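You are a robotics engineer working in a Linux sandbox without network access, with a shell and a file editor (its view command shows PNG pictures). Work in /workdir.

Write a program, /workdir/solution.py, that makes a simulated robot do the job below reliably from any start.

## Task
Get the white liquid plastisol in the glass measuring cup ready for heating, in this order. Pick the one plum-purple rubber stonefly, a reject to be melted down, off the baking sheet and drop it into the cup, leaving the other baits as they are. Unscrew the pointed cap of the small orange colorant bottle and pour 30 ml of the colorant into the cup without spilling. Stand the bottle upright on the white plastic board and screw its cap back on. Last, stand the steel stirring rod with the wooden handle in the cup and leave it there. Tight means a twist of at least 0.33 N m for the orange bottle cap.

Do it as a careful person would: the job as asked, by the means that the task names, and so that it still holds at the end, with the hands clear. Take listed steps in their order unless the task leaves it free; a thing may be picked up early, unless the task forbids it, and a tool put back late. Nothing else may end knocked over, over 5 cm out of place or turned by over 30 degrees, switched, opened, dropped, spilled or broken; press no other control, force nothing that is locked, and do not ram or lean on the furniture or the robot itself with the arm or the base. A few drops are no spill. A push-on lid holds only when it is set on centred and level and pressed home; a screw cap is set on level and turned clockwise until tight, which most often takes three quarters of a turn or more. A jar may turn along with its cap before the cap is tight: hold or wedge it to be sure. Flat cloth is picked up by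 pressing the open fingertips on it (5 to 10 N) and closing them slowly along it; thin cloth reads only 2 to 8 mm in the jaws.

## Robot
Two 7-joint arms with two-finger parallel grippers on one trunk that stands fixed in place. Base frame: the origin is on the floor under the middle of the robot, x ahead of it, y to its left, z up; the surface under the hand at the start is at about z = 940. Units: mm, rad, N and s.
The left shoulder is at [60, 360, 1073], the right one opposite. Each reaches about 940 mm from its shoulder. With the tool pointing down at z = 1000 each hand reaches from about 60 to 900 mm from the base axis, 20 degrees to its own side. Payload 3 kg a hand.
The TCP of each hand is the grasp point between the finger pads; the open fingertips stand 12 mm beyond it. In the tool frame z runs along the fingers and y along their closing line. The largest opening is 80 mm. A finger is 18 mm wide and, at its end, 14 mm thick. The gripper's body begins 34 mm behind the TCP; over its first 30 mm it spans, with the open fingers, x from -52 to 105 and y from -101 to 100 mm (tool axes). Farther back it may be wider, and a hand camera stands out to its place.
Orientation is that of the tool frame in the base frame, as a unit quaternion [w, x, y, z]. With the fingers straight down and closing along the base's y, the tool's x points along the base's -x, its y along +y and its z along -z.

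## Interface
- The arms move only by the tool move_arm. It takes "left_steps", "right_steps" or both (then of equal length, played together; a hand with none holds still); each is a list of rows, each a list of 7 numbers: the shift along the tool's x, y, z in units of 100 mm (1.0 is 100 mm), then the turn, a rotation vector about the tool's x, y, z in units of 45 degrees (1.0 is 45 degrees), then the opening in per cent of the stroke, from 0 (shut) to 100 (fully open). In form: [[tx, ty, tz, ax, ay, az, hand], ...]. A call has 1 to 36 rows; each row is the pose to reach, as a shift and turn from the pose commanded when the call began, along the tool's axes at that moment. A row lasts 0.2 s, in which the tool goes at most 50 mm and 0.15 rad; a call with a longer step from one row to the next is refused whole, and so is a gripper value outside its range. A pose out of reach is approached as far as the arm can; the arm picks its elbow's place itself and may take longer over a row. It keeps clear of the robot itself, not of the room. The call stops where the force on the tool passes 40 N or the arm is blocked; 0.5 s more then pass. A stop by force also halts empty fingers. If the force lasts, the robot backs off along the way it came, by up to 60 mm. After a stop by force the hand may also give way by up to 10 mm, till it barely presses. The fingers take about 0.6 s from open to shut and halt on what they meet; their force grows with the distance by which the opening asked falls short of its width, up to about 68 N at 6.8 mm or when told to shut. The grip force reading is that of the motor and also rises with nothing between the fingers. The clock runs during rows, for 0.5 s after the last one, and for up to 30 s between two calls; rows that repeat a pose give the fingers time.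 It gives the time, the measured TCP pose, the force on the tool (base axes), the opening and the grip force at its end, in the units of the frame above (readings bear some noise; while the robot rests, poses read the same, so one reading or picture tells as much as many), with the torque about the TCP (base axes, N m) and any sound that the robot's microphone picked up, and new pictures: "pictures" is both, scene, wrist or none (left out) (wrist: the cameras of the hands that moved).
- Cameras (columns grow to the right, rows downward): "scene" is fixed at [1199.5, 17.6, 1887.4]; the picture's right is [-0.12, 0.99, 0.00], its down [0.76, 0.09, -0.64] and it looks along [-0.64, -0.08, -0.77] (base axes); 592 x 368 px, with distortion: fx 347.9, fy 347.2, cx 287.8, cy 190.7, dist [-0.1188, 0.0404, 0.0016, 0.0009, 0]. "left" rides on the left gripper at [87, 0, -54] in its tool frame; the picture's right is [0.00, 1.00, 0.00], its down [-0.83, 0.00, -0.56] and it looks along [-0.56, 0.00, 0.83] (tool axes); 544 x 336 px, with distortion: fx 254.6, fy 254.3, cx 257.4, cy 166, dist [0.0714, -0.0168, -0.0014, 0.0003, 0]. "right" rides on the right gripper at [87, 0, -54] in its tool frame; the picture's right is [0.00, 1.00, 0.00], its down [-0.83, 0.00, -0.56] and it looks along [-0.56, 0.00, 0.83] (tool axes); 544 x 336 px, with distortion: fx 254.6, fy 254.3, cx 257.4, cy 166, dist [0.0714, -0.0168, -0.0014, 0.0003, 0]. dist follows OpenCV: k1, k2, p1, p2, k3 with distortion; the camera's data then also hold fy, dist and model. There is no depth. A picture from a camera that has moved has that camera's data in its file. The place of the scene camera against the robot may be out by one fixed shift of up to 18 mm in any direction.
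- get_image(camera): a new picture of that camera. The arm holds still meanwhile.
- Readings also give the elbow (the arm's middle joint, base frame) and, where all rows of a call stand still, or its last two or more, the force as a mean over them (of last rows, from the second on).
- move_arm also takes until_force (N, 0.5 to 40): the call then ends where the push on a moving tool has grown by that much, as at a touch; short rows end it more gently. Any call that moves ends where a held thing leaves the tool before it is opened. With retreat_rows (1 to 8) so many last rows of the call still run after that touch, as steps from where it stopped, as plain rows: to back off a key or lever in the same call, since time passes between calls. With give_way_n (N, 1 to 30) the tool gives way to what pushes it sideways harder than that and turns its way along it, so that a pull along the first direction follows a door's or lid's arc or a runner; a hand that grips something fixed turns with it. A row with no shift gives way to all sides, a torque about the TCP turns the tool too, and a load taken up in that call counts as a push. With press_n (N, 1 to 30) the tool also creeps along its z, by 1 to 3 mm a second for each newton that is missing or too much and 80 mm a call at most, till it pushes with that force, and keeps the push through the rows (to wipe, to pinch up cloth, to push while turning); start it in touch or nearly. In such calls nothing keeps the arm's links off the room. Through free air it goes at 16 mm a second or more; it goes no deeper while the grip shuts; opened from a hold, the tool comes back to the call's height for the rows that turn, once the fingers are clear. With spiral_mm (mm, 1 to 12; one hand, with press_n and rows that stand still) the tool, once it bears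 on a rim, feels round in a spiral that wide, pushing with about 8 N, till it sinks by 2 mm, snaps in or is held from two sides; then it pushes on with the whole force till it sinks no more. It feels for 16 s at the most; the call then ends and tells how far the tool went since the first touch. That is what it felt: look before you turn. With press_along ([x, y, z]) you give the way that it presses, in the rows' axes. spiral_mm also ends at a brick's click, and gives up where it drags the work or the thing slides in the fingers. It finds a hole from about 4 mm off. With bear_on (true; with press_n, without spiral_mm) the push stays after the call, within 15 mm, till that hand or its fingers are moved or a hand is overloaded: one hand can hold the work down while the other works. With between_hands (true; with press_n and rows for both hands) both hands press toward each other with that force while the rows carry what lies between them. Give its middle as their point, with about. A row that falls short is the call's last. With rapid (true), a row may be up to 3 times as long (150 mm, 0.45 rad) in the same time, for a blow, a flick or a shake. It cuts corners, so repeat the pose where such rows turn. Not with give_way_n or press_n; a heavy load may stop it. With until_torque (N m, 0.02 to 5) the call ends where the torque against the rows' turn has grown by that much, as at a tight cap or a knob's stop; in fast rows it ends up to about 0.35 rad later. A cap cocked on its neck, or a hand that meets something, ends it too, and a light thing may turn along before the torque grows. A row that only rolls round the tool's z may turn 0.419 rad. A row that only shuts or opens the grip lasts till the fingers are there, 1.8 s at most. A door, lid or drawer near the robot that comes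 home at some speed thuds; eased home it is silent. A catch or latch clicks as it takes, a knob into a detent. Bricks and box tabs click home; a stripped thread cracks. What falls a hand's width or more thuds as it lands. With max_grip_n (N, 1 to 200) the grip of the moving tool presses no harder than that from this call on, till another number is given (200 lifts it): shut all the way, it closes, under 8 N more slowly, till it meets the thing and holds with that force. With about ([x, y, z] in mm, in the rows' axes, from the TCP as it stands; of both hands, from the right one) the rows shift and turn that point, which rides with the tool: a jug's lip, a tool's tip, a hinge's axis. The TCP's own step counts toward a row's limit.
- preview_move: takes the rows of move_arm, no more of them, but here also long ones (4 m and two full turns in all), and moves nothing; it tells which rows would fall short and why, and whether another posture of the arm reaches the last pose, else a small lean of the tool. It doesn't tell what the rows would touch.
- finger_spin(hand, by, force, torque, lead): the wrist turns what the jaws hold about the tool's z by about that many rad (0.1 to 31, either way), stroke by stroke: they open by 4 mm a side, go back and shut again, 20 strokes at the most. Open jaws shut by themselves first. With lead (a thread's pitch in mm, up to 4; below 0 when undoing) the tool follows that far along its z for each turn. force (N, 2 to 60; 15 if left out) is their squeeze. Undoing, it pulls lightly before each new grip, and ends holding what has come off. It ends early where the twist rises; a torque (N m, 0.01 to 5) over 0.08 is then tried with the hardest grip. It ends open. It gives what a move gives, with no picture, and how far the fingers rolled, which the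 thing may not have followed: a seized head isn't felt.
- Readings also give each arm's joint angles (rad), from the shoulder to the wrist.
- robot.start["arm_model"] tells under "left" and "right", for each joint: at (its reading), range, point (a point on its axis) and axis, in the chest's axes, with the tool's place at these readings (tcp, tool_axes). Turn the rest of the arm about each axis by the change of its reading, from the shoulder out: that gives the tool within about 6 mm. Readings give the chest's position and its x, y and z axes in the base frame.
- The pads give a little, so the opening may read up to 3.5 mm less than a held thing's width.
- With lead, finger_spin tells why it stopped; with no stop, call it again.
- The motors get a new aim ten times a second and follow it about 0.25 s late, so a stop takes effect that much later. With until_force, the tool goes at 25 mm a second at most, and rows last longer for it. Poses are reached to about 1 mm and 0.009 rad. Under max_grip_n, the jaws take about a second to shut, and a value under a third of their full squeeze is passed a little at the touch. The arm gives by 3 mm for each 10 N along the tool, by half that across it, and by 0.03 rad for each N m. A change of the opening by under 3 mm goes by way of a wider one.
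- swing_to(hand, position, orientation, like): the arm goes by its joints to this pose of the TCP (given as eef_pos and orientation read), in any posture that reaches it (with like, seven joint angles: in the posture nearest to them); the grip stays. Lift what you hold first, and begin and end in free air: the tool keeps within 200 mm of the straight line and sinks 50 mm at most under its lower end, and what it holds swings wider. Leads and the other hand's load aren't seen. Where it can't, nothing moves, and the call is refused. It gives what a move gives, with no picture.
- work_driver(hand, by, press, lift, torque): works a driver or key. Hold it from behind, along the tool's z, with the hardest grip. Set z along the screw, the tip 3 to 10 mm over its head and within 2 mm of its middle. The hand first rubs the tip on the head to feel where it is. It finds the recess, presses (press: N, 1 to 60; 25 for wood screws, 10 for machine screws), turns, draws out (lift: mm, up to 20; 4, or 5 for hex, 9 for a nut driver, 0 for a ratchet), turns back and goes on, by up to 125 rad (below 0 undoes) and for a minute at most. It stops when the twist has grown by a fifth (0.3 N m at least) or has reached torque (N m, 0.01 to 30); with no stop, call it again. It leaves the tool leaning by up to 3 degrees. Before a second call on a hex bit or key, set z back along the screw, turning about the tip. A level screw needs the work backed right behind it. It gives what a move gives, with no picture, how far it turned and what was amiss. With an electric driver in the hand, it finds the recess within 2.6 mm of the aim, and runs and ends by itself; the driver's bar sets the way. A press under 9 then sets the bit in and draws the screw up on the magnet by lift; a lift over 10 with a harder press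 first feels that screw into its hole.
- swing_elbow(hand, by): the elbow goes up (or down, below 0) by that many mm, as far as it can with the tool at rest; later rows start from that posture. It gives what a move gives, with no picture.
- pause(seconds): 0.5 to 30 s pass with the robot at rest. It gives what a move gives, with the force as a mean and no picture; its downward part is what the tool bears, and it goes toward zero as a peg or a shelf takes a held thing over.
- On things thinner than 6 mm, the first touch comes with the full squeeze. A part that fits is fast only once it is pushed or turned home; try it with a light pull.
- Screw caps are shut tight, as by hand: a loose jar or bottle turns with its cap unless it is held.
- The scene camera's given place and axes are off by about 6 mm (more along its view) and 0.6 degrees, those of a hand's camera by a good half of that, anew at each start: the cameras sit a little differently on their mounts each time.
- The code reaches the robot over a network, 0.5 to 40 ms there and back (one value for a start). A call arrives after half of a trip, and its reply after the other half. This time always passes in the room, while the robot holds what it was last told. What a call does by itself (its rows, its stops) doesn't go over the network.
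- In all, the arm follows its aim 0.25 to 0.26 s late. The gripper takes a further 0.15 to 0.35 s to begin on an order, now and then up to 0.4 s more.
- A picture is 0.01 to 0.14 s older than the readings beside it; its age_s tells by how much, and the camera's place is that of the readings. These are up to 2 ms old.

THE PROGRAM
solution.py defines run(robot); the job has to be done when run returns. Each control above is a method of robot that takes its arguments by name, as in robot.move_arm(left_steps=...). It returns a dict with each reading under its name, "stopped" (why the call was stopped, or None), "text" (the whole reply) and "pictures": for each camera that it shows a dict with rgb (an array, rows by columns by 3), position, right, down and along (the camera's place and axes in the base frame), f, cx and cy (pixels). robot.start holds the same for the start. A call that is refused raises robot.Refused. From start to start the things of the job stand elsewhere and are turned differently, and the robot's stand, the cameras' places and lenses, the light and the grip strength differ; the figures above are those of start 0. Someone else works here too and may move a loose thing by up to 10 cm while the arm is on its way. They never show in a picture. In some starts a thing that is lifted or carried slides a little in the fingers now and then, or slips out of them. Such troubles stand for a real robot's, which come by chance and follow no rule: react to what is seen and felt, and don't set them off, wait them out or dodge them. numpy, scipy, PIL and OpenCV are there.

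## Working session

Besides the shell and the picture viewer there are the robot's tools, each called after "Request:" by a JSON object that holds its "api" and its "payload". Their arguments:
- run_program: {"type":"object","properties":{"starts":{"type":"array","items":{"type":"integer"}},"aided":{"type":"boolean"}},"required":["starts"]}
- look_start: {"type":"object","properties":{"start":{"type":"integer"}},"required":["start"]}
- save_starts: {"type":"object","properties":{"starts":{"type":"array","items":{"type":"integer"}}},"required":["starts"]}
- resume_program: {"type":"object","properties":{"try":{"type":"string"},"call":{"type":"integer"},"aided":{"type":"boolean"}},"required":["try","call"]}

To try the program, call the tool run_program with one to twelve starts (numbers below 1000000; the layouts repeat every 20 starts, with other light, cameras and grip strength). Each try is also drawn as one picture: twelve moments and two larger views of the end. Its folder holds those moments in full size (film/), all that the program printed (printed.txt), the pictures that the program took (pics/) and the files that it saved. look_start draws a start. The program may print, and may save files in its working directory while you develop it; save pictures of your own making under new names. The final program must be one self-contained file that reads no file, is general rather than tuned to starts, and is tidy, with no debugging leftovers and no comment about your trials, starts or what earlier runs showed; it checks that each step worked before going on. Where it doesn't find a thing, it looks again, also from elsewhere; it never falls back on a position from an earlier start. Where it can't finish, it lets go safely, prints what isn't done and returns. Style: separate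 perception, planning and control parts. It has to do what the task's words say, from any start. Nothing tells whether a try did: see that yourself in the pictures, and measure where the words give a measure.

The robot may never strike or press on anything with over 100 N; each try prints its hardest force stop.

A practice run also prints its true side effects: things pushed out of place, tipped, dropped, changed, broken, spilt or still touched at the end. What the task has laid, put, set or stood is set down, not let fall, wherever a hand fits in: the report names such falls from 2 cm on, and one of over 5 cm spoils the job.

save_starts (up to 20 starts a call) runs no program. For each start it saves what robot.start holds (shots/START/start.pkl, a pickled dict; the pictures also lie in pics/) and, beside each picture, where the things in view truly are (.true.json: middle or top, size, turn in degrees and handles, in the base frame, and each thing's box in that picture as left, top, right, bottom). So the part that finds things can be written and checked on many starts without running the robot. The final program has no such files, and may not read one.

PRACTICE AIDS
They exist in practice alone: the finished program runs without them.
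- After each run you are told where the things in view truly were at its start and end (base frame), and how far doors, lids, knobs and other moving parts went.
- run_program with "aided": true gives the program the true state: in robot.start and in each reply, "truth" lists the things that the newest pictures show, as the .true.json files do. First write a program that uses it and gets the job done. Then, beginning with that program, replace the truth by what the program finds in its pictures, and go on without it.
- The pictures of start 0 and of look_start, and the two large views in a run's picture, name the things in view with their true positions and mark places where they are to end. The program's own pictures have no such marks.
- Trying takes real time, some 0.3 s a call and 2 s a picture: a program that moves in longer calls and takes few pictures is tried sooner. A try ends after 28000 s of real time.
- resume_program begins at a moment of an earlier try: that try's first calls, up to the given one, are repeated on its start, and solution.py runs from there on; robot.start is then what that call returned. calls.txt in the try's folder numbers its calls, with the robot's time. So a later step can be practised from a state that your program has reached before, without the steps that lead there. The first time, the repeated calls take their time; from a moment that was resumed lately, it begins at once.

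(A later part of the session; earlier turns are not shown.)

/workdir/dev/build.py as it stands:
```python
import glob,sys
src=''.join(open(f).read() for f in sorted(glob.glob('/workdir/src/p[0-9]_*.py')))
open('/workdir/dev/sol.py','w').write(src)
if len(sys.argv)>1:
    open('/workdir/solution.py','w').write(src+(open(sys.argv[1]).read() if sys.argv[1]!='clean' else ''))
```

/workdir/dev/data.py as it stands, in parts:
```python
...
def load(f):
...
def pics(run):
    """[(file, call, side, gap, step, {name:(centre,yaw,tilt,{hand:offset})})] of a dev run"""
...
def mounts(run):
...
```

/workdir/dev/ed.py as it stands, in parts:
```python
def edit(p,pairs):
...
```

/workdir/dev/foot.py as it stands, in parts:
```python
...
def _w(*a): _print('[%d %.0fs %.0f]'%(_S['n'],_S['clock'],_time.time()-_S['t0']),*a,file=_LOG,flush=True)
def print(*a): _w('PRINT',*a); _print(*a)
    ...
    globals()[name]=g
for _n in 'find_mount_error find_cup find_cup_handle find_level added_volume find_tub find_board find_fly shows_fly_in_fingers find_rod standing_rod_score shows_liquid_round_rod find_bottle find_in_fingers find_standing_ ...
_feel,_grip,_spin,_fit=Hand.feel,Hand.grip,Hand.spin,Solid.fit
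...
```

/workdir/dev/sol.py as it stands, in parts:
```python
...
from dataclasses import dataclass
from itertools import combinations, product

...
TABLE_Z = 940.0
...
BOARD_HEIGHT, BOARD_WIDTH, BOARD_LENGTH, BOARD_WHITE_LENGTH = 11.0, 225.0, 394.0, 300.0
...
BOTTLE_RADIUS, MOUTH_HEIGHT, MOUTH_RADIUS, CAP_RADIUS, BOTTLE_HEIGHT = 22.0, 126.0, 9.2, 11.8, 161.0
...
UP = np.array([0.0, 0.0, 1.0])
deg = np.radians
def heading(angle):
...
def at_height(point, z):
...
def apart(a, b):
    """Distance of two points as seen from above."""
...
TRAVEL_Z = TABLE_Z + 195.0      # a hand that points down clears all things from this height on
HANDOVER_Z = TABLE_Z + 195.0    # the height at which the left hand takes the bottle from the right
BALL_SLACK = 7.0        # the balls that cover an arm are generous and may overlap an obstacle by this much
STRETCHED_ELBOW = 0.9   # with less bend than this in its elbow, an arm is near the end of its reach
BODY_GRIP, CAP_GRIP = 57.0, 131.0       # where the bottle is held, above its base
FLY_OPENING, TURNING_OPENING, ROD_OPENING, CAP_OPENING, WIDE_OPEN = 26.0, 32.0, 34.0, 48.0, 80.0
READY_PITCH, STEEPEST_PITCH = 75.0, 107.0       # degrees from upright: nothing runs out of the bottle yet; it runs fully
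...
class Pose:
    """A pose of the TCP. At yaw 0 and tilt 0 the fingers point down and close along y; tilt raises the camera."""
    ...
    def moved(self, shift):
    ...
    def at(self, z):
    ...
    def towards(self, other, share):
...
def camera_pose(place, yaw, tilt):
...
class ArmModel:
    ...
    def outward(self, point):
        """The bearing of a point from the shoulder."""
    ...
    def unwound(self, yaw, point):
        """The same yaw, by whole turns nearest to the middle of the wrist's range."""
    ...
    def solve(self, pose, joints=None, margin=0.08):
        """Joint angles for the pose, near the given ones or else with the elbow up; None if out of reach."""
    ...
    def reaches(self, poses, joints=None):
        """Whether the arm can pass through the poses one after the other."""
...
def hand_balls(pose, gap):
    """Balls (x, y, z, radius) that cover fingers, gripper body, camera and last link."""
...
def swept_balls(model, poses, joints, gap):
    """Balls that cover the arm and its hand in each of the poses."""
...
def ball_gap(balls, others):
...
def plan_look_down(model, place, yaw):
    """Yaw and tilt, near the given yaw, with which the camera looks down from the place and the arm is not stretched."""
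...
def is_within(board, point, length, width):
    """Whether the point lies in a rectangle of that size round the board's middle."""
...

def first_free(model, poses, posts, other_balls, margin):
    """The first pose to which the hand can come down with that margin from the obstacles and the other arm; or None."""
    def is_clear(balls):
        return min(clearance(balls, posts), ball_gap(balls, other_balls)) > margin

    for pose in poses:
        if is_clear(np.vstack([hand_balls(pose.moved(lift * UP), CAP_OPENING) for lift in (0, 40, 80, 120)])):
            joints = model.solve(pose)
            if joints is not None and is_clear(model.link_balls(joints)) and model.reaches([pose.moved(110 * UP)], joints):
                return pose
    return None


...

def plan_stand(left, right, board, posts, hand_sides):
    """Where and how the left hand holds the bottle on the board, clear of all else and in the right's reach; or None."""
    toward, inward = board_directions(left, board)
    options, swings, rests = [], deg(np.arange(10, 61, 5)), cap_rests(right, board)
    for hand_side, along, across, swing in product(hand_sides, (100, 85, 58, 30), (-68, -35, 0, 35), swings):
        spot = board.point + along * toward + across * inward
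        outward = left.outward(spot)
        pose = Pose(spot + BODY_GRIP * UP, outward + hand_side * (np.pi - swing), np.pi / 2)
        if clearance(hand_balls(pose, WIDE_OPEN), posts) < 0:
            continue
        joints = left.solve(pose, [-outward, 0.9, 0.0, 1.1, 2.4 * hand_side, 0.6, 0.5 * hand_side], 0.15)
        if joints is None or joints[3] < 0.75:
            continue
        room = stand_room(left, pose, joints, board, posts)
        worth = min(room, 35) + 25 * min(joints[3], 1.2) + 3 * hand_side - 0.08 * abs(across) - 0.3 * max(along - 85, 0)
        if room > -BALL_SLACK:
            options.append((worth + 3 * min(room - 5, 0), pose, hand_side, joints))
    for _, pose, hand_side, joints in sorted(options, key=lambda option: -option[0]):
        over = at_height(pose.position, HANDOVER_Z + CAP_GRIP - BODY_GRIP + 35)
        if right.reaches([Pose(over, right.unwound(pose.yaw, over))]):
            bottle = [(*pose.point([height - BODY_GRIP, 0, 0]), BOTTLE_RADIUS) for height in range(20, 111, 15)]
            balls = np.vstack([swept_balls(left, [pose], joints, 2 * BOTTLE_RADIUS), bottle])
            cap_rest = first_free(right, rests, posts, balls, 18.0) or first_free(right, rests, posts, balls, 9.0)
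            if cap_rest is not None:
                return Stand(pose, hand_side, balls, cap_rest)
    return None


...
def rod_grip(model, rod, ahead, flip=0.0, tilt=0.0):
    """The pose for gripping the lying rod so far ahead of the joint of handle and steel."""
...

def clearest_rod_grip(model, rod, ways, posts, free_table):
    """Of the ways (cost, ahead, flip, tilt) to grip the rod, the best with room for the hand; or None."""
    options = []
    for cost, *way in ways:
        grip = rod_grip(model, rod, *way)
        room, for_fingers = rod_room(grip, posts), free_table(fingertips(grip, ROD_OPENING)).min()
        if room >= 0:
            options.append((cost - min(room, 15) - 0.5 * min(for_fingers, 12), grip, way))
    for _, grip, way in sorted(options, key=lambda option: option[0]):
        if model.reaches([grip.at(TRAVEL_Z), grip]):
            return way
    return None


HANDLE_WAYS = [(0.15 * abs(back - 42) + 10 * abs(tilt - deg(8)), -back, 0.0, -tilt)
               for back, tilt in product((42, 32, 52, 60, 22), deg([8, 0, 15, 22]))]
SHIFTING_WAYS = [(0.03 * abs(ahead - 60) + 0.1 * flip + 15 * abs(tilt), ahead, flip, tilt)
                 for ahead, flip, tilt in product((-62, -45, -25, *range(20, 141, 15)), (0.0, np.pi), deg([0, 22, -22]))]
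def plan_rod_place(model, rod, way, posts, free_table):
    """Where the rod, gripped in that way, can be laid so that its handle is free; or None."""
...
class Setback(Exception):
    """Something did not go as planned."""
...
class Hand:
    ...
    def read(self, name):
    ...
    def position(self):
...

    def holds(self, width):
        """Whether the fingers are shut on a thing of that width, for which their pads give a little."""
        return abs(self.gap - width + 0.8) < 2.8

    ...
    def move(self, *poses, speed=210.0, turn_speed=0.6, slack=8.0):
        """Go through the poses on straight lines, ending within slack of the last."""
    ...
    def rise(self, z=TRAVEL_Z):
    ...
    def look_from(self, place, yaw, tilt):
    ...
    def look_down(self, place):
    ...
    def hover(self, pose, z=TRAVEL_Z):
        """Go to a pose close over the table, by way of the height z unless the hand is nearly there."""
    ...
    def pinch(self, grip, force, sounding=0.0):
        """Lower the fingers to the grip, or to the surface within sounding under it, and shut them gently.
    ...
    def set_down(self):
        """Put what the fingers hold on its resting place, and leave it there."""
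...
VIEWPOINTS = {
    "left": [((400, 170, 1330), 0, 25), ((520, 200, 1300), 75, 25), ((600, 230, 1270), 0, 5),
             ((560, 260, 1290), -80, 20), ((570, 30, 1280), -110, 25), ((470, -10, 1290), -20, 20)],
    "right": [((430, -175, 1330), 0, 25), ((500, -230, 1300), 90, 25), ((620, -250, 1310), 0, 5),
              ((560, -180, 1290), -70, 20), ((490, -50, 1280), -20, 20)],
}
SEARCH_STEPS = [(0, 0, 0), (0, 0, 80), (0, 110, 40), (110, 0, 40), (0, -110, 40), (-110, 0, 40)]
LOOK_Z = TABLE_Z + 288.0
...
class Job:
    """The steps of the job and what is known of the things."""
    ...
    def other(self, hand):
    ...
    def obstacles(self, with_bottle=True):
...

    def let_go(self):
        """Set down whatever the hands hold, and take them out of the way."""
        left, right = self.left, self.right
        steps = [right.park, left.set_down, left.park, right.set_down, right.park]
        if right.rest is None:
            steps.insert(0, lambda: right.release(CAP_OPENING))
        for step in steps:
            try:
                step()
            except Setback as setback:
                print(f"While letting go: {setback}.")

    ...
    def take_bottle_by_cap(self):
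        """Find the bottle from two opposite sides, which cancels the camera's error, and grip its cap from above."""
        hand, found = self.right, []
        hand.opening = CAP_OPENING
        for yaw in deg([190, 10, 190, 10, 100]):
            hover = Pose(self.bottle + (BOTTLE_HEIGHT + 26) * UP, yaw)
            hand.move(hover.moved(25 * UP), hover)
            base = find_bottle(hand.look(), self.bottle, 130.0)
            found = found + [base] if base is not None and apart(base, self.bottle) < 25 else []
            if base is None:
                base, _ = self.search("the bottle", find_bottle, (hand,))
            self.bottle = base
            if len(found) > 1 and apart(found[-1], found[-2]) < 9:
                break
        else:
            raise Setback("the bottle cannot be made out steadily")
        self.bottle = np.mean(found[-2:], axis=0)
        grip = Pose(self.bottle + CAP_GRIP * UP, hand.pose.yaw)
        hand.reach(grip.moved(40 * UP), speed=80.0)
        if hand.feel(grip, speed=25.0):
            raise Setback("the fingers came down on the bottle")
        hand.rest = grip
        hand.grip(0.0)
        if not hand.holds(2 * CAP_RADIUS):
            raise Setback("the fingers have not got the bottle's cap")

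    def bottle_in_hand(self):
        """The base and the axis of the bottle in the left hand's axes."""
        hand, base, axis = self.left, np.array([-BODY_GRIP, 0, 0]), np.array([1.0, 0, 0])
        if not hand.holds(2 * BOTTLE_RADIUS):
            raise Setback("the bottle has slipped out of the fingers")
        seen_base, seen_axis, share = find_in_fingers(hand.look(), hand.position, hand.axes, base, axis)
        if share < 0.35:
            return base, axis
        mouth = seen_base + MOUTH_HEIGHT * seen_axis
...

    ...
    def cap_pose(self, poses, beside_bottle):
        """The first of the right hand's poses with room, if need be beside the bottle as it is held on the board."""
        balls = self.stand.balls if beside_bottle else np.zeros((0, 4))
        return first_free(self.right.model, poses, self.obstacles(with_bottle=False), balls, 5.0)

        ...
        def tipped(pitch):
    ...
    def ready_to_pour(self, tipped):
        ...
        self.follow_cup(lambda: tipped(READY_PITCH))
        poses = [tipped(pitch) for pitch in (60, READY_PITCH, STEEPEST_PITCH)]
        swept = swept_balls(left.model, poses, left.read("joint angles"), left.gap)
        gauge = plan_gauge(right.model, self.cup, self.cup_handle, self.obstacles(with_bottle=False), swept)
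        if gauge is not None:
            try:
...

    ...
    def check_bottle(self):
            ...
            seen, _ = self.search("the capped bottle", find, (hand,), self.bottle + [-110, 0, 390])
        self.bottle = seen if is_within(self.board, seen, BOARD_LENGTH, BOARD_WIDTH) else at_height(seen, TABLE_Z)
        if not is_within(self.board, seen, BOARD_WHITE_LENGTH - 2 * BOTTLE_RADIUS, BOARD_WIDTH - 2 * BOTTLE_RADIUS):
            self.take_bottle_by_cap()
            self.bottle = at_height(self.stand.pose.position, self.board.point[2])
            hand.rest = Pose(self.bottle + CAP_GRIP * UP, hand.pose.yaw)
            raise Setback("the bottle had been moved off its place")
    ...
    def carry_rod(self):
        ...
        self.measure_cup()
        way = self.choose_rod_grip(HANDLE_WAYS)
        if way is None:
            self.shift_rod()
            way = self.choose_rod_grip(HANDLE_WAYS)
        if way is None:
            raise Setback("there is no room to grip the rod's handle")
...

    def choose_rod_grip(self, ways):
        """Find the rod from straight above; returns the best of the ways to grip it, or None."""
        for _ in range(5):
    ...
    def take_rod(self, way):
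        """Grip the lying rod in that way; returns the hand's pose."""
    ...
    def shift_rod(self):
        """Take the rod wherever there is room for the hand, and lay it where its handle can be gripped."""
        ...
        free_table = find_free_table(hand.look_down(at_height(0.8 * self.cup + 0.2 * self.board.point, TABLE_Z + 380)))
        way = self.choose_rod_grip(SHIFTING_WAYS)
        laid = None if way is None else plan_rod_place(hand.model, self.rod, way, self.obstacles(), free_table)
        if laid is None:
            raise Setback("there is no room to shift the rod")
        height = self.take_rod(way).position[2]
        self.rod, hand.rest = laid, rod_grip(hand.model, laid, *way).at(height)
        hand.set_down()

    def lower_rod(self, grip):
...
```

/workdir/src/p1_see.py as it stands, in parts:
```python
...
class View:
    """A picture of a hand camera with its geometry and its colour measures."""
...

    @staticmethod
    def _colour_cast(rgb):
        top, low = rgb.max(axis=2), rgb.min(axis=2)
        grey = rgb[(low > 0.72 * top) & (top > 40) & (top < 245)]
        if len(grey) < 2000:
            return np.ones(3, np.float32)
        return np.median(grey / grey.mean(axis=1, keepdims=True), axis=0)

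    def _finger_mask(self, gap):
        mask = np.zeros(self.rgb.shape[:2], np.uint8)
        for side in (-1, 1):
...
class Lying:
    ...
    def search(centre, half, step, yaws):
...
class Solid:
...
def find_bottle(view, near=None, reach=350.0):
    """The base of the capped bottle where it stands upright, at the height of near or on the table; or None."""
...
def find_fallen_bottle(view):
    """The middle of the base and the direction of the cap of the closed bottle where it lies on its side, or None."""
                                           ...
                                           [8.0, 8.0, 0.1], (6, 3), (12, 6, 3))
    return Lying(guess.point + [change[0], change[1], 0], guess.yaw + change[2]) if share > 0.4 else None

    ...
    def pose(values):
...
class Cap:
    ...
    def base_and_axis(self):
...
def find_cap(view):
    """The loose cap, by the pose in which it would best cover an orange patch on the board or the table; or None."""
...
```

View /tmp/a.png

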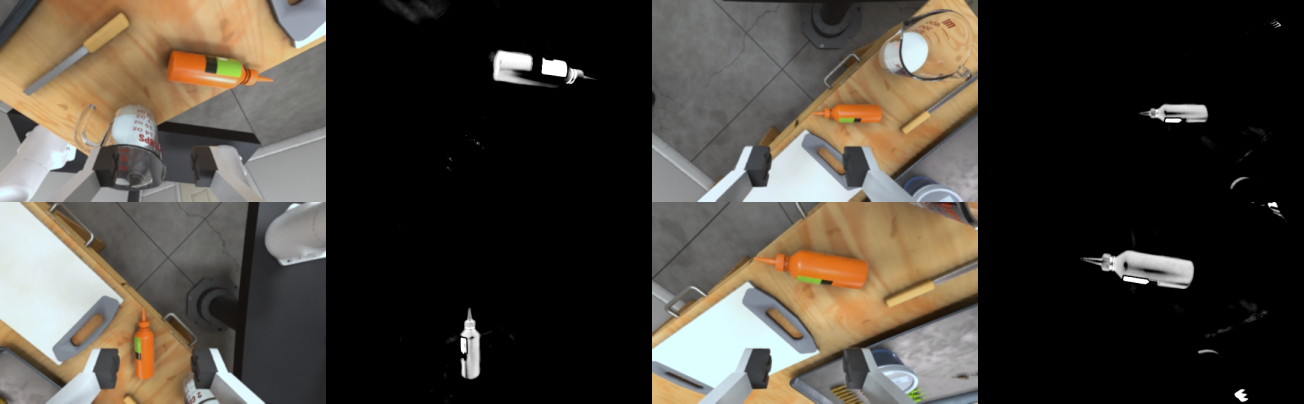

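```bash
cd /workdir; cat > /tmp/e6.py <<'EOF'
import sys,re; sys.path.insert(0,'/workdir/dev')
from ed import edit
edit('p2_plan.py',[('''def first_free(model, poses, posts, other_balls, margin):
    """The first pose to which the hand can come down with that margin from the obstacles and the other arm; or None."""''',
'''def first_free(model, poses, posts, other_balls=NO_BALLS, margin=5.0):
    """The first pose to which the hand can come down with that margin from the obstacles and the other arm; or None."""'''),
('''BALL_SLACK = 7.0 ''','''NO_BALLS = np.zeros((0, 4))
BALL_SLACK = 7.0 '''),
('''def plan_stand(left, right''','''def plan_righting(right, fallen, spot, posts):
    """The pose for gripping the fallen bottle, and the one in which it then stands upright on the spot; or None."""
    for skew, height, tilt in product(deg([0, 12, -12, 24, -24]), (57, 72, 45, 84), deg([-12, 0])):
        point = fallen.point + height * heading(fallen.yaw)
        grip = first_free(right, [Pose(point, right.unwound(fallen.yaw + np.pi + skew, point), tilt)], posts, margin=0.0)
        yaws = right.outward(spot) + deg([-90, -70, 90, 110, 70])
        rest = grip and first_free(right, [Pose(spot + height * UP, yaw, tilt + np.pi / 2) for yaw in yaws], posts)
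        if rest:
            return grip, rest
    return None


def plan_stand(left, right'''),
('''def clearest_rod_grip(model, rod, ways, posts, free_table):
    """Of the ways (cost, ahead, flip, tilt) to grip the rod, the best with room for the hand; or None."""''',
'''def clear_rod_ways(model, rod, ways, posts, free_table):
    """Of the ways (cost, ahead, flip, tilt) to grip the rod, those with room for the hand, the best first."""'''),
('''        if model.reaches([grip.at(TRAVEL_Z), grip]):
            return way
    return None
''','''        if model.reaches([grip.at(TRAVEL_Z), grip]):
            yield way
''')])
edit('p3_hand.py',[('''    def holds(self, width):''','''    def balls(self, *poses):
        """Balls that cover the arm as it stands, and in each of the poses."""
        return swept_balls(self.model, [self.pose, *poses], self.read("joint angles"), self.gap)

    def holds(self, width):''')])
edit('p4_job.py',[('''    @staticmethod
    def views(hand, near):
        """Views down from the place near, if there is one, and from round it; then from the viewpoints."""
        for step in SEARCH_STEPS if near is not None else ():
            place = np.clip(near + step, [330, -450, LOOK_Z], [720, 450, LOOK_Z + 140])
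            if hand.model.solve(camera_pose(place, *plan_look_down(hand.model, place, hand.pose.yaw))) is not None:
                yield hand.look_down(place)
        for place, yaw, tilt in VIEWPOINTS[hand.side]:
            yield hand.look_from(place, deg(yaw), deg(tilt))
''','''    def views(self, hand, near):
        """Views down from the place near, if there is one, and from round it; then from the viewpoints."""
        for step in SEARCH_STEPS if near is not None else ():
            place = np.clip(near + step, [330, -450, LOOK_Z], [720, 450, LOOK_Z + 140])
            if self.can_go(hand, camera_pose(place, *plan_look_down(hand.model, place, hand.pose.yaw))):
                yield hand.look_down(place)
        for place, yaw, tilt in VIEWPOINTS[hand.side]:
            if self.can_go(hand, camera_pose(place, deg(yaw), deg(tilt))):
                yield hand.look_from(place, deg(yaw), deg(tilt))

    def can_go(self, hand, pose):
        """Whether the hand reaches the pose and keeps clear of the other arm on its way."""
        way = np.vstack([hand_balls(hand.pose.towards(pose, share), hand.gap) for share in (0.4, 0.6, 0.8, 1.0)])
        return hand.model.reaches([pose]) and ball_gap(way, self.other(hand).balls()) > 30
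'''),
('''            if base is None:
                base, _ = self.search("the bottle", find_bottle, (hand,))
            self.bottle = base
''','''            self.bottle = self.search_bottle() if base is None else base
'''),
('''    def bottle_in_hand(self):''','''    def search_bottle(self):
        """The base of the bottle that is not where it was. If it has fallen over, it is first stood on the board."""
        def find(view):
            base, fallen = find_bottle(view), find_fallen_bottle(view)
            return fallen.point + BODY_GRIP * heading(fallen.yaw) if base is None and fallen else base

        place, _ = self.search("the bottle", find, (self.right,))
        fallen = find_fallen_bottle(self.right.look_down(at_height(place, LOOK_Z + 40)))
        return self.on_surface(place) if fallen is None else self.right_bottle(fallen)

    def right_bottle(self, fallen):
        """Take the fallen bottle by its body and stand it on the board; returns its base."""
        hand, spot = self.right, self.on_surface(self.stand.pose.position)
        fallen.point = self.on_surface(fallen.point) + BOTTLE_RADIUS * UP
        plan = plan_righting(hand.model, fallen, spot, self.obstacles(with_bottle=False))
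        if plan is None:
            raise Setback("there is no room to grip the fallen bottle")
        grip, rest = plan
        hand.opening = WIDE_OPEN - 12
        hand.hover(grip.moved(60 * UP))
        if hand.pinch(grip, 8.0) is not None:
            hand.grip(0.0)
        if not hand.holds(2 * BOTTLE_RADIUS):
            raise Setback("the fingers have not got the fallen bottle")
        hand.rest, self.bottle = rest, spot
        hand.set_down()
        hand.move(Pose(spot + (BOTTLE_HEIGHT + 60) * UP, rest.yaw, rest.tilt))
        hand.opening = CAP_OPENING
        return spot

    def bottle_in_hand(self):'''),
('''    def let_go(self):''','''    def on_surface(self, point):
        """The point of the board or the table that lies under the given one."""
        return at_height(point, self.board.point[2] if is_within(self.board, point, BOARD_LENGTH, BOARD_WIDTH) else TABLE_Z)

    def let_go(self):'''),
('''        self.bottle = seen if is_within(self.board, seen, BOARD_LENGTH, BOARD_WIDTH) else at_height(seen, TABLE_Z)
''','''        self.bottle = self.on_surface(seen)
'''),
('''            self.bottle = at_height(self.stand.pose.position, self.board.point[2])
            hand.rest = Pose''','''            self.bottle = self.on_surface(self.stand.pose.position)
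            hand.rest = Pose'''),
('''        balls = self.stand.balls if beside_bottle else np.zeros((0, 4))
        return first_free(self.right.model, poses, self.obstacles(with_bottle=False), balls, 5.0)''','''        balls = self.stand.balls if beside_bottle else NO_BALLS
        return first_free(self.right.model, poses, self.obstacles(with_bottle=False), balls)'''),
('''        poses = [tipped(pitch) for pitch in (60, READY_PITCH, STEEPEST_PITCH)]
        swept = swept_balls(left.model, poses, left.read("joint angles"), left.gap)
''','''        swept = left.balls(tipped(60), tipped(STEEPEST_PITCH))
'''),
('''        way = self.choose_rod_grip(HANDLE_WAYS)
        if way is None:
            self.shift_rod()
            way = self.choose_rod_grip(HANDLE_WAYS)
''','''        way = next(self.rod_ways(HANDLE_WAYS), None)
        if way is None:
            self.shift_rod()
            way = next(self.rod_ways(HANDLE_WAYS), None)
'''),
('''    def choose_rod_grip(self, ways):
        """Find the rod from straight above; returns the best of the ways to grip it, or None."""''','''    def rod_ways(self, ways):
        """Find the rod from straight above; returns those of the ways in which it can be gripped, the best first."""'''),
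('clearest_rod_grip(','clear_rod_ways('),
('''        way = self.choose_rod_grip(SHIFTING_WAYS)
        laid = None if way is None else plan_rod_place(hand.model, self.rod, way, self.obstacles(), free_table)
        if laid is None:
            raise Setback("there is no room to shift the rod")
        height = self.take_rod(way).position[2]
        self.rod, hand.rest = laid, rod_grip(hand.model, laid, *way).at(height)
        hand.set_down()
''','''        for way in islice(self.rod_ways(SHIFTING_WAYS), 12):
            laid = plan_rod_place(hand.model, self.rod, way, self.obstacles(), free_table)
            if laid is not None:
                height = self.take_rod(way).position[2]
                self.rod, hand.rest = laid, rod_grip(hand.model, laid, *way).at(height)
                hand.set_down()
                return
        raise Setback("there is no room to shift the rod")
''')])
edit('p0_head.py',[('import combinations, product','import combinations, islice, product')])
edit('p1_see.py',[('guess.yaw + change[2]) if share > 0.4','guess.yaw + change[2]) if share > 0.5')])
EOF
python3 /tmp/e6.py; sed -i 's/clearest_rod_grip plan_rod_place/plan_rod_place plan_righting find_fallen_bottle/' dev/foot.py; python3 dev/build.py dev/foot.py; python3 dev/names.py | grep -v "STEP\|MARGIN"
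cat > /tmp/t9.py <<'EOF'
import sys,time; sys.path.insert(0,'/workdir/dev')
from sol import *; import sol_old
from data import *
from multiprocessing import Pool
def one(run):
    M=mounts(run); out=[]
    for f,n,side,gap,step,T in pics(run):
        if side!='right' or step in('survey','pour') or 'bottle' not in T or 'l' not in T['bottle'][3]: continue
        v=View(load(f),gap,M[side]); t=time.time(); r=find_cap(v); t=time.time()-t
        if r is None: out.append('%d:-'%n if 'cap' in T else '%d:(-)'%n); continue
        b,a=r.base_and_axis()
        out.append('%d:%s%s(%.1fs)'%(n,'%.1f'%apart(b+21*a,T['cap'][0]) if 'cap' in T else 'FALSE','L' if r.side is not None else '',t))
    return run+' '+' '.join(out)
for l in Pool(2).map(one,[r for r in sorted(os.listdir('/workdir/runs')) if r[:3] in('041','043','044')]): print(l)
EOF
OMP_NUM_THREADS=1 python3 /tmp/t9.py
```

```text
lines 2008 longest 125
041_start221 97:0.7(0.9s) 121:1.2(1.0s) 124:1.4(1.0s) 147:0.6(0.8s) 150:0.5(0.7s) 167:1.2(0.8s) 182:0.9(0.8s)
041_start226 91:0.8(0.9s) 112:0.5(0.8s) 115:1.3(0.6s) 137:0.7(0.9s) 140:1.0(0.9s) 157:0.7(0.9s) 173:0.5(0.7s)
041_start228 95:1.1(1.3s) 117:1.0(1.0s) 132:1.6(0.8s)
041_start231 98:0.5(1.0s) 120:0.7(0.8s) 123:1.8(0.7s) 145:- 147:- 149:- 151:- 153:(-) 155:- 158:2.0(0.6s) 162:0.3(0.3s) 180:0.6(1.0s) 196:1.6(0.8s)
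041_start234 107:0.9(0.8s) 135:1.1(0.9s) 138:1.5(0.6s) 157:- 159:3.0(2.0s) 162:1.1(0.5s) 181:0.5(0.9s) 197:1.1(1.2s)
041_start236 89:0.9(1.1s) 113:0.6(0.7s) 128:1.5(1.2s)
041_start237 91:0.4(1.0s) 113:0.9(0.8s) 128:1.3(0.9s)
041_start238 92:1.2(1.2s) 114:1.3(0.8s) 117:2.0(0.8s) 134:0.7(1.1s) 152:0.4(0.8s) 155:0.6(0.7s) 173:1.4(1.0s) 188:1.9(0.7s)
043_start221 64:0.8(0.9s) 66:0.0(0.8s) 69:0.8(0.8s) 86:1.1L(0.8s) 90:2.5L(0.7s) 107:0.7(0.9s) 122:0.6(0.8s)
043_start226 65:0.7(0.9s) 67:0.8(0.9s) 70:2.0(0.6s) 85:1.4L(0.8s) 89:2.9L(0.6s) 106:1.2(0.9s) 122:2.4(0.6s)
043_start231 62:0.8(0.9s) 64:0.6(0.9s) 67:1.4(0.6s)
043_start236 65:0.5(0.8s) 67:1.1(1.0s) 82:1.8(1.3s)
043_start240 92:2.0(0.8s) 114:2.0(0.7s) 129:1.1(0.8s)
043_start242 89:0.4(0.9s) 114:0.4(0.7s) 130:0.4(0.6s)
043_start243 91:1.8(1.1s) 113:1.3(0.8s) 129:3.0(0.9s)
043_start244 
044_start244 99:0.8(0.7s) 125:1.0(1.0s) 140:1.3(0.6s)
044_start245 90:1.5(0.7s) 111:1.5(0.8s) 126:2.0(1.4s)
044_start247 98:0.8(1.0s) 123:1.1(0.6s) 138:1.4(0.9s)
044_start248 100:1.7(0.9s) 125:1.8(0.8s) 140:1.5(0.9s)
044_start249 98:0.7(0.8s) 100:1.3(1.9s) 102:0.5(1.9s) 104:(-) 106:(-) 109:(-) 111:(-) 114:(-) 116:(-)
044_start250 128:1.6(0.8s) 151:1.1(1.2s) 166:1.9(0.8s)
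044_start252 100:1.4(0.8s) 122:1.3(0.9s) 138:1.3(0.8s)
044_start253 
044_start255 104:0.4(0.9s) 126:0.8(0.7s) 141:0.6(0.8s)
044_start259 90:0.7(1.0s) 114:0.6(0.9s) 129:0.5(1.0s)
```

```bash
cd /workdir; cat > dev/conf_inject2.py <<'EOF'
_CASES={(469,-141):30,(556,-117):75,(548,-40):-20,(380,-40):-15,(590,-69):200,(522,28):-60}
_C=[None]
_sv=Job.survey
def _sv2(self):
    global _ONLY
    _sv(self)
    for k,v in _CASES.items():
        if apart(k,self.bottle)<4.5: _C[0]=v; _ONLY=['survey','open_bottle']
    _w('CASE',_C)
Job.survey=_sv2
_ho=Job.hand_bottle_over
def _ho2(self):
    if _C[0] is not None:
        d=deg(_C[0]); _C[0]=None; h=self.right; h.opening=0.
        p=Pose(self.bottle+150*UP-30*heading(d),0.); h.move(p.moved(70*UP),p); h.move(p.moved(95*heading(d)),speed=50.); h.rise(); _w('INJECTED')
    _ho(self)
Job.hand_bottle_over=_ho2
EOF
cp dev/conf_inject2.py dev/conf.py; python3 dev/build.py dev/foot.py
```

```text
(no output)
```

Request:
{"api": "run_program", "payload": {"starts": [253,249,261,266,276,271,267,268], "aided": true}}

```text
start 253: the program ran to its end; ended at 439 s after 195 calls; force stops 0; side effects: none; picture: runs/045_start253/film.png
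truly, at the start (base frame, mm): plum stonefly middle [739.0, 254.0, 947.0], turned 37.0 degrees; measuring cup middle [399.0, 54.0, 998.0], turned -126.0 degrees; orange colorant bottle middle [523.0, 19.0, 1003.0], turned 48.0 degrees; white board top [778.0, -226.0, 950.0], turned -45.0 degrees; stirring rod middle [499.0, 148.0, 948.0], turned 132.0 degrees; orange bottle cap middle [523.0, 19.0, 1080.0], turned 48.0 degrees; black stonefly middle [675.0, 392.0, 947.0], turned 10.0 degrees; black stonefly middle [695.0, 428.0, 947.0], turned 5.0 degrees; brown stonefly middle [737.0, 395.0, 947.0], turned 125.0 degrees; brown stonefly middle [761.0, 359.0, 947.0], turned 105.0 degrees; tub lid middle [738.0, 126.0, 999.0], turned -45.0 degrees; plastisol puck middle [738.0, 126.0, 967.0], turned -45.0 degrees; bait tub middle [738.0, 126.0, 974.0], turned -45.0 degrees; baking sheet middle [788.0, 231.0, 952.0], turned -43.0 degrees; plastic board middle [778.0, -226.0, 945.0], turned -45.0 degrees
truly, at the end (base frame, mm): measuring cup middle [399.0, 54.0, 998.0], turned -126.0 degrees; orange colorant bottle middle [682.0, -181.0, 1014.0], turned 78.0 degrees; white board top [778.0, -226.0, 950.0], turned -45.0 degrees; stirring rod middle [355.0, 28.0, 1035.0], turned 15.0 degrees; black stonefly middle [675.0, 392.0, 947.0], turned 10.0 degrees; black stonefly middle [695.0, 428.0, 947.0], turned 5.0 degrees; brown stonefly middle [737.0, 395.0, 947.0], turned 125.0 degrees; brown stonefly middle [761.0, 359.0, 947.0], turned 105.0 degrees
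truly, parts that move: tool drawer slides from 0 (shut) to 300 (open) mm: 0 at the start, 0 to 0 on the way, 0 at the end; hook drawer slides from 0 (shut) to 300 (open) mm: 0 at the start, 0 to 0 on the way, 0 at the end
The level in the cup has risen by 19.2 ml in all.
The level in the cup has risen by 30.2 ml in all.
Done.

start 249: the program ran to its end; ended at 428 s after 199 calls; force stops 0; side effects: none; picture: runs/045_start249/film.png
truly, at the start (base frame, mm): plum stonefly middle [704.0, 289.0, 947.0], turned 37.0 degrees; measuring cup middle [420.0, 97.0, 998.0], turned -63.0 degrees; orange colorant bottle middle [537.0, -25.0, 1003.0], turned 39.0 degrees; white board top [742.0, -191.0, 950.0], turned -45.0 degrees; stirring rod middle [339.0, 211.0, 948.0], turned 45.0 degrees; orange bottle cap middle [537.0, -25.0, 1080.0], turned 39.0 degrees; plastic board middle [742.0, -191.0, 945.0], turned -45.0 degrees; tub lid middle [703.0, 161.0, 999.0], turned -45.0 degrees
truly, at the end (base frame, mm): measuring cup middle [420.0, 97.0, 998.0], turned -63.0 degrees; orange colorant bottle middle [692.0, -187.0, 1014.0], turned 62.0 degrees; white board top [743.0, -191.0, 950.0], turned -45.0 degrees; stirring rod middle [412.0, 49.0, 1035.0], turned 58.0 degrees; black stonefly middle [640.0, 427.0, 947.0], turned 10.0 degrees; black stonefly middle [659.0, 463.0, 947.0], turned 5.0 degrees; brown stonefly middle [701.0, 430.0, 947.0], turned 125.0 degrees; tub lid middle [703.0, 161.0, 999.0], turned -45.0 degrees; brown stonefly middle [725.0, 394.0, 947.0], turned 105.0 degrees; plastisol puck middle [703.0, 161.0, 967.0], turned -45.0 degrees; bait tub middle [703.0, 161.0, 974.0], turned -45.0 degrees
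truly, parts that move: tool drawer slides from 0 (shut) to 300 (open) mm: 0 at the start, 0 to 0 on the way, 0 at the end; hook drawer slides from 0 (shut) to 300 (open) mm: 0 at the start, 0 to 0 on the way, 0 at the end
The level in the cup has risen by 20.3 ml in all.
The level in the cup has risen by 32.7 ml in all.
Done.

start 261: the program ran to its end; ended at 137 s after 72 calls; force stops 0; side effects: none; picture: runs/045_start261/film.png
truly, at the start (base frame, mm): plum stonefly middle [704.0, 218.0, 947.0], turned 37.0 degrees; measuring cup middle [424.0, -29.0, 998.0], turned 36.0 degrees; orange colorant bottle middle [469.0, -141.0, 1003.0], turned -59.0 degrees; white board top [742.0, -262.0, 950.0], turned -45.0 degrees; stirring rod middle [374.0, 94.0, 948.0], turned -146.0 degrees; orange bottle cap middle [469.0, -141.0, 1080.0], turned -59.0 degrees; tub lid middle [703.0, 90.0, 999.0], turned -45.0 degrees; black stonefly middle [640.0, 356.0, 947.0], turned 10.0 degrees; plastisol puck middle [703.0, 90.0, 967.0], turned -45.0 degrees; bait tub middle [703.0, 90.0, 974.0], turned -45.0 degrees; black stonefly middle [659.0, 393.0, 947.0], turned 5.0 degrees; brown stonefly middle [701.0, 359.0, 947.0], turned 125.0 degrees; brown stonefly middle [725.0, 324.0, 947.0], turned 105.0 degrees; baking sheet middle [752.0, 195.0, 952.0], turned -43.0 degrees; amber grub middle [771.0, 81.0, 949.0]; lime stonefly middle [815.0, 240.0, 948.0]
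truly, at the end (base frame, mm): plum stonefly middle [704.0, 218.0, 947.0], turned 37.0 degrees; measuring cup middle [424.0, -29.0, 998.0], turned 36.0 degrees; orange colorant bottle middle [697.0, -254.0, 1014.0], turned 24.0 degrees; white board top [742.0, -262.0, 950.0], turned -45.0 degrees; stirring rod middle [374.0, 94.0, 948.0], turned -146.0 degrees; black stonefly middle [640.0, 356.0, 947.0], turned 10.0 degrees; black stonefly middle [659.0, 393.0, 947.0], turned 5.0 degrees; brown stonefly middle [701.0, 359.0, 947.0], turned 125.0 degrees; brown stonefly middle [725.0, 324.0, 947.0], turned 105.0 degrees
truly, parts that move: hook drawer slides from 0 (shut) to 300 (open) mm: 0 at the start, 0 to 0 on the way, 0 at the end; tool drawer slides from 0 (shut) to 300 (open) mm: 0 at the start, 0 to 0 on the way, 0 at the end
Trying again: the right hand ended 72 mm short (out of reach).
Trying again: the right hand ended 138 mm short (out of reach).
Trying again: the right hand ended 138 mm short (out of reach).
Not done: unscrewing the cap; pouring the colorant; standing the bottle on the board; screwing the cap on; standing the rod in the cup. Reason: the right hand ended 138 mm short (out of reach).

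start 266: the program ran to its end; ended at 218 s after 95 calls; force stops 0; side effects: dropper orange is still touched; picture: runs/045_start266/film.png
truly, at the start (base frame, mm): plum stonefly middle [704.0, 218.0, 947.0], turned 37.0 degrees; measuring cup middle [406.0, 34.0, 998.0], turned -154.0 degrees; orange colorant bottle middle [556.0, -117.0, 1003.0], turned -140.0 degrees; white board top [742.0, -262.0, 950.0], turned -45.0 degrees; stirring rod middle [314.0, 139.0, 948.0], turned 48.0 degrees; orange bottle cap middle [556.0, -117.0, 1080.0], turned -140.0 degrees
truly, at the end (base frame, mm): plum stonefly middle [704.0, 218.0, 947.0], turned 37.0 degrees; measuring cup middle [406.0, 34.0, 998.0], turned -154.0 degrees; orange colorant bottle middle [639.0, 151.0, 1276.0], turned 81.0 degrees; white board top [742.0, -262.0, 950.0], turned -45.0 degrees; stirring rod middle [314.0, 139.0, 948.0], turned 48.0 degrees; orange bottle cap middle [771.0, -286.0, 973.0], turned 63.0 degrees; plastic board middle [742.0, -262.0, 945.0], turned -45.0 degrees; tub lid middle [703.0, 90.0, 999.0], turned -45.0 degrees; plastisol puck middle [703.0, 90.0, 967.0], turned -45.0 degrees; bait tub middle [703.0, 90.0, 974.0], turned -45.0 degrees; tool drawer middle [820.0, -274.0, 835.0], slid to 0.0 (shut 0.0, open 300.0); baking sheet middle [752.0, 195.0, 952.0], turned -43.0 degrees; amber grub middle [771.0, 81.0, 949.0]; olive grub middle [796.0, 95.0, 949.0], turned -43.0 degrees; olive grub middle [839.0, 32.0, 949.0], turned -43.0 degrees; olive grub middle [811.0, 109.0, 949.0], turned -43.0 degrees
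truly, parts that move: hook drawer slides from 0 (shut) to 300 (open) mm: 0 at the start, 0 to 0 on the way, 0 at the end; tool drawer slides from 0 (shut) to 300 (open) mm: 0 at the start, 0 to 0 on the way, 0 at the end
Done.

start 276: the program ran to its end; ended at 229 s after 107 calls; force stops 0; side effects: dropper orange is still touched; picture: runs/045_start276/film.png
truly, at the start (base frame, mm): plum stonefly middle [704.0, 218.0, 947.0], turned 37.0 degrees; measuring cup middle [432.0, 41.0, 998.0], turned -121.0 degrees; orange colorant bottle middle [548.0, -40.0, 1003.0], turned 8.0 degrees; white board top [742.0, -262.0, 950.0], turned -45.0 degrees; stirring rod middle [339.0, 141.0, 948.0], turned 45.0 degrees; orange bottle cap middle [548.0, -40.0, 1080.0], turned 8.0 degrees; tub lid middle [703.0, 90.0, 999.0], turned -45.0 degrees; black stonefly middle [640.0, 356.0, 947.0], turned 10.0 degrees; plastisol puck middle [703.0, 90.0, 967.0], turned -45.0 degrees; bait tub middle [703.0, 90.0, 974.0], turned -45.0 degrees; black stonefly middle [659.0, 393.0, 947.0], turned 5.0 degrees; brown stonefly middle [701.0, 359.0, 947.0], turned 125.0 degrees; brown stonefly middle [725.0, 324.0, 947.0], turned 105.0 degrees; baking sheet middle [752.0, 195.0, 952.0], turned -43.0 degrees
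truly, at the end (base frame, mm): plum stonefly middle [704.0, 218.0, 947.0], turned 37.0 degrees; measuring cup middle [432.0, 41.0, 998.0], turned -121.0 degrees; orange colorant bottle middle [643.0, 151.0, 1278.0], turned -10.0 degrees; white board top [743.0, -262.0, 950.0], turned -45.0 degrees; stirring rod middle [339.0, 141.0, 948.0], turned 45.0 degrees; orange bottle cap middle [756.0, -328.0, 973.0], turned 156.0 degrees; plastic board middle [743.0, -262.0, 945.0], turned -45.0 degrees; tub lid middle [703.0, 90.0, 999.0], turned -45.0 degrees; plastisol puck middle [703.0, 90.0, 967.0], turned -45.0 degrees; bait tub middle [703.0, 90.0, 974.0], turned -45.0 degrees; tool drawer middle [820.0, -274.0, 835.0], slid to 0.0 (shut 0.0, open 300.0); baking sheet middle [752.0, 195.0, 952.0], turned -43.0 degrees; amber grub middle [771.0, 81.0, 949.0]; olive grub middle [796.0, 95.0, 949.0], turned -43.0 degrees; olive grub middle [811.0, 109.0, 949.0], turned -43.0 degrees; olive grub middle [827.0, 120.0, 949.0], turned -43.0 degrees
truly, parts that move: hook drawer slides from 0 (shut) to 300 (open) mm: 0 at the start, 0 to 0 on the way, 0 at the end; tool drawer slides from 0 (shut) to 300 (open) mm: 0 at the start, 0 to 0 on the way, 0 at the end
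Done.

start 271: the program ran to its end; ended at 232 s after 97 calls; force stops 0; side effects: dropper orange is still touched; picture: runs/045_start271/film.png
truly, at the start (base frame, mm): plum stonefly middle [704.0, 218.0, 947.0], turned 37.0 degrees; measuring cup middle [416.0, 110.0, 998.0], turned -142.0 degrees; orange colorant bottle middle [380.0, -40.0, 1003.0], turned 120.0 degrees; white board top [742.0, -262.0, 950.0], turned -45.0 degrees; stirring rod middle [388.0, 251.0, 948.0], turned 39.0 degrees; orange bottle cap middle [380.0, -40.0, 1080.0], turned 120.0 degrees; tub lid middle [703.0, 90.0, 999.0], turned -45.0 degrees; black stonefly middle [640.0, 356.0, 947.0], turned 10.0 degrees; plastic board middle [742.0, -262.0, 945.0], turned -45.0 degrees; black stonefly middle [659.0, 393.0, 947.0], turned 5.0 degrees; plastisol puck middle [703.0, 90.0, 967.0], turned -45.0 degrees; bait tub middle [703.0, 90.0, 974.0], turned -45.0 degrees; brown stonefly middle [701.0, 359.0, 947.0], turned 125.0 degrees; brown stonefly middle [725.0, 324.0, 947.0], turned 105.0 degrees; baking sheet middle [752.0, 195.0, 952.0], turned -43.0 degrees
truly, at the end (base frame, mm): plum stonefly middle [704.0, 218.0, 947.0], turned 37.0 degrees; measuring cup middle [416.0, 110.0, 998.0], turned -142.0 degrees; orange colorant bottle middle [641.0, 150.0, 1276.0], turned 72.0 degrees; white board top [742.0, -262.0, 950.0], turned -45.0 degrees; stirring rod middle [388.0, 251.0, 948.0], turned 39.0 degrees; orange bottle cap middle [772.0, -286.0, 973.0], turned 63.0 degrees; plastic board middle [742.0, -262.0, 945.0], turned -45.0 degrees; tub lid middle [703.0, 90.0, 999.0], turned -45.0 degrees; plastisol puck middle [703.0, 90.0, 967.0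], turned -45.0 degrees; bait tub middle [703.0, 90.0, 974.0], turned -45.0 degrees; tool drawer middle [820.0, -274.0, 835.0], slid to 0.0 (shut 0.0, open 300.0); baking sheet middle [752.0, 195.0, 952.0], turned -43.0 degrees; amber grub middle [771.0, 81.0, 949.0]; olive grub middle [796.0, 95.0, 949.0], turned -43.0 degrees; olive grub middle [811.0, 109.0, 949.0], turned -43.0 degrees; olive grub middle [839.0, 32.0, 949.0], turned -43.0 degrees
truly, parts that move: hook drawer slides from 0 (shut) to 300 (open) mm: 0 at the start, 0 to 0 on the way, 0 at the end; tool drawer slides from 0 (shut) to 300 (open) mm: 0 at the start, 0 to 0 on the way, 0 at the end
Done.

start 267: the program ran to its end; ended at 136 s after 74 calls; force stops 0; side effects: none; picture: runs/045_start267/film.png
truly, at the start (base frame, mm): plum stonefly middle [739.0, 254.0, 947.0], turned 37.0 degrees; measuring cup middle [482.0, 98.0, 998.0], turned 109.0 degrees; orange colorant bottle middle [590.0, -69.0, 1003.0], turned -119.0 degrees; white board top [778.0, -226.0, 950.0], turned -45.0 degrees; stirring rod middle [374.0, 176.0, 948.0], turned 45.0 degrees; orange bottle cap middle [590.0, -69.0, 1080.0], turned -119.0 degrees; black stonefly middle [675.0, 392.0, 947.0], turned 10.0 degrees; tub lid middle [738.0, 126.0, 999.0], turned -45.0 degrees; black stonefly middle [695.0, 428.0, 947.0], turned 5.0 degrees; brown stonefly middle [737.0, 395.0, 947.0], turned 125.0 degrees; plastisol puck middle [738.0, 126.0, 967.0], turned -45.0 degrees; brown stonefly middle [761.0, 359.0, 947.0], turned 105.0 degrees; bait tub middle [738.0, 126.0, 974.0], turned -45.0 degrees
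truly, at the end (base frame, mm): plum stonefly middle [739.0, 254.0, 947.0], turned 37.0 degrees; measuring cup middle [482.0, 98.0, 998.0], turned 109.0 degrees; orange colorant bottle middle [724.0, -220.0, 1014.0], turned 146.0 degrees; white board top [778.0, -226.0, 950.0], turned -45.0 degrees; stirring rod middle [374.0, 176.0, 948.0], turned 45.0 degrees; black stonefly middle [675.0, 392.0, 947.0], turned 10.0 degrees; black stonefly middle [695.0, 428.0, 947.0], turned 5.0 degrees; brown stonefly middle [737.0, 395.0, 947.0], turned 125.0 degrees; brown stonefly middle [761.0, 359.0, 947.0], turned 105.0 degrees
truly, parts that move: tool drawer slides from 0 (shut) to 300 (open) mm: 0 at the start, 0 to 0 on the way, 0 at the end; hook drawer slides from 0 (shut) to 300 (open) mm: 0 at the start, 0 to 0 on the way, 0 at the end
Trying again: the right hand ended 92 mm short (out of reach).
Trying again: the right hand ended 128 mm short (out of reach).
Trying again: the right hand ended 128 mm short (out of reach).
Not done: unscrewing the cap; pouring the colorant; standing the bottle on the board; screwing the cap on; standing the rod in the cup. Reason: the right hand ended 128 mm short (out of reach).

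start 268: the program ran to its end; ended at 220 s after 104 calls; force stops 0; side effects: dropper orange is still touched; picture: runs/045_start268/film.png
truly, at the start (base frame, mm): plum stonefly middle [704.0, 218.0, 947.0], turned 37.0 degrees; measuring cup middle [419.0, -43.0, 998.0], turned 144.0 degrees; orange colorant bottle middle [522.0, 28.0, 1003.0], turned 8.0 degrees; white board top [742.0, -262.0, 950.0], turned -45.0 degrees; stirring rod middle [327.0, 93.0, 948.0], turned -109.0 degrees; orange bottle cap middle [522.0, 28.0, 1080.0], turned 8.0 degrees; black stonefly middle [640.0, 356.0, 947.0], turned 10.0 degrees; black stonefly middle [659.0, 393.0, 947.0], turned 5.0 degrees; brown stonefly middle [701.0, 359.0, 947.0], turned 125.0 degrees; tub lid middle [703.0, 90.0, 999.0], turned -45.0 degrees; brown stonefly middle [725.0, 324.0, 947.0], turned 105.0 degrees
truly, at the end (base frame, mm): plum stonefly middle [704.0, 218.0, 947.0], turned 37.0 degrees; measuring cup middle [419.0, -43.0, 998.0], turned 144.0 degrees; orange colorant bottle middle [641.0, 151.0, 1277.0], turned 25.0 degrees; white board top [742.0, -262.0, 950.0], turned -45.0 degrees; stirring rod middle [327.0, 93.0, 948.0], turned -109.0 degrees; orange bottle cap middle [740.0, -287.0, 973.0], turned -166.0 degrees; plastic board middle [742.0, -262.0, 945.0], turned -45.0 degrees; tub lid middle [703.0, 90.0, 999.0], turned -45.0 degrees; plastisol puck middle [703.0, 90.0, 967.0], turned -45.0 degrees; bait tub middle [703.0, 90.0, 974.0], turned -45.0 degrees; tool drawer middle [820.0, -274.0, 835.0], slid to 0.0 (shut 0.0, open 300.0); baking sheet middle [752.0, 195.0, 952.0], turned -43.0 degrees; amber grub middle [771.0, 81.0, 949.0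]; olive grub middle [796.0, 95.0, 949.0], turned -43.0 degrees; olive grub middle [811.0, 109.0, 949.0], turned -43.0 degrees; olive grub middle [839.0, 32.0, 949.0], turned -43.0 degrees
truly, parts that move: hook drawer slides from 0 (shut) to 300 (open) mm: 0 at the start, 0 to 0 on the way, 0 at the end; tool drawer slides from 0 (shut) to 300 (open) mm: 0 at the start, 0 to 0 on the way, 0 at the end
Done.
```

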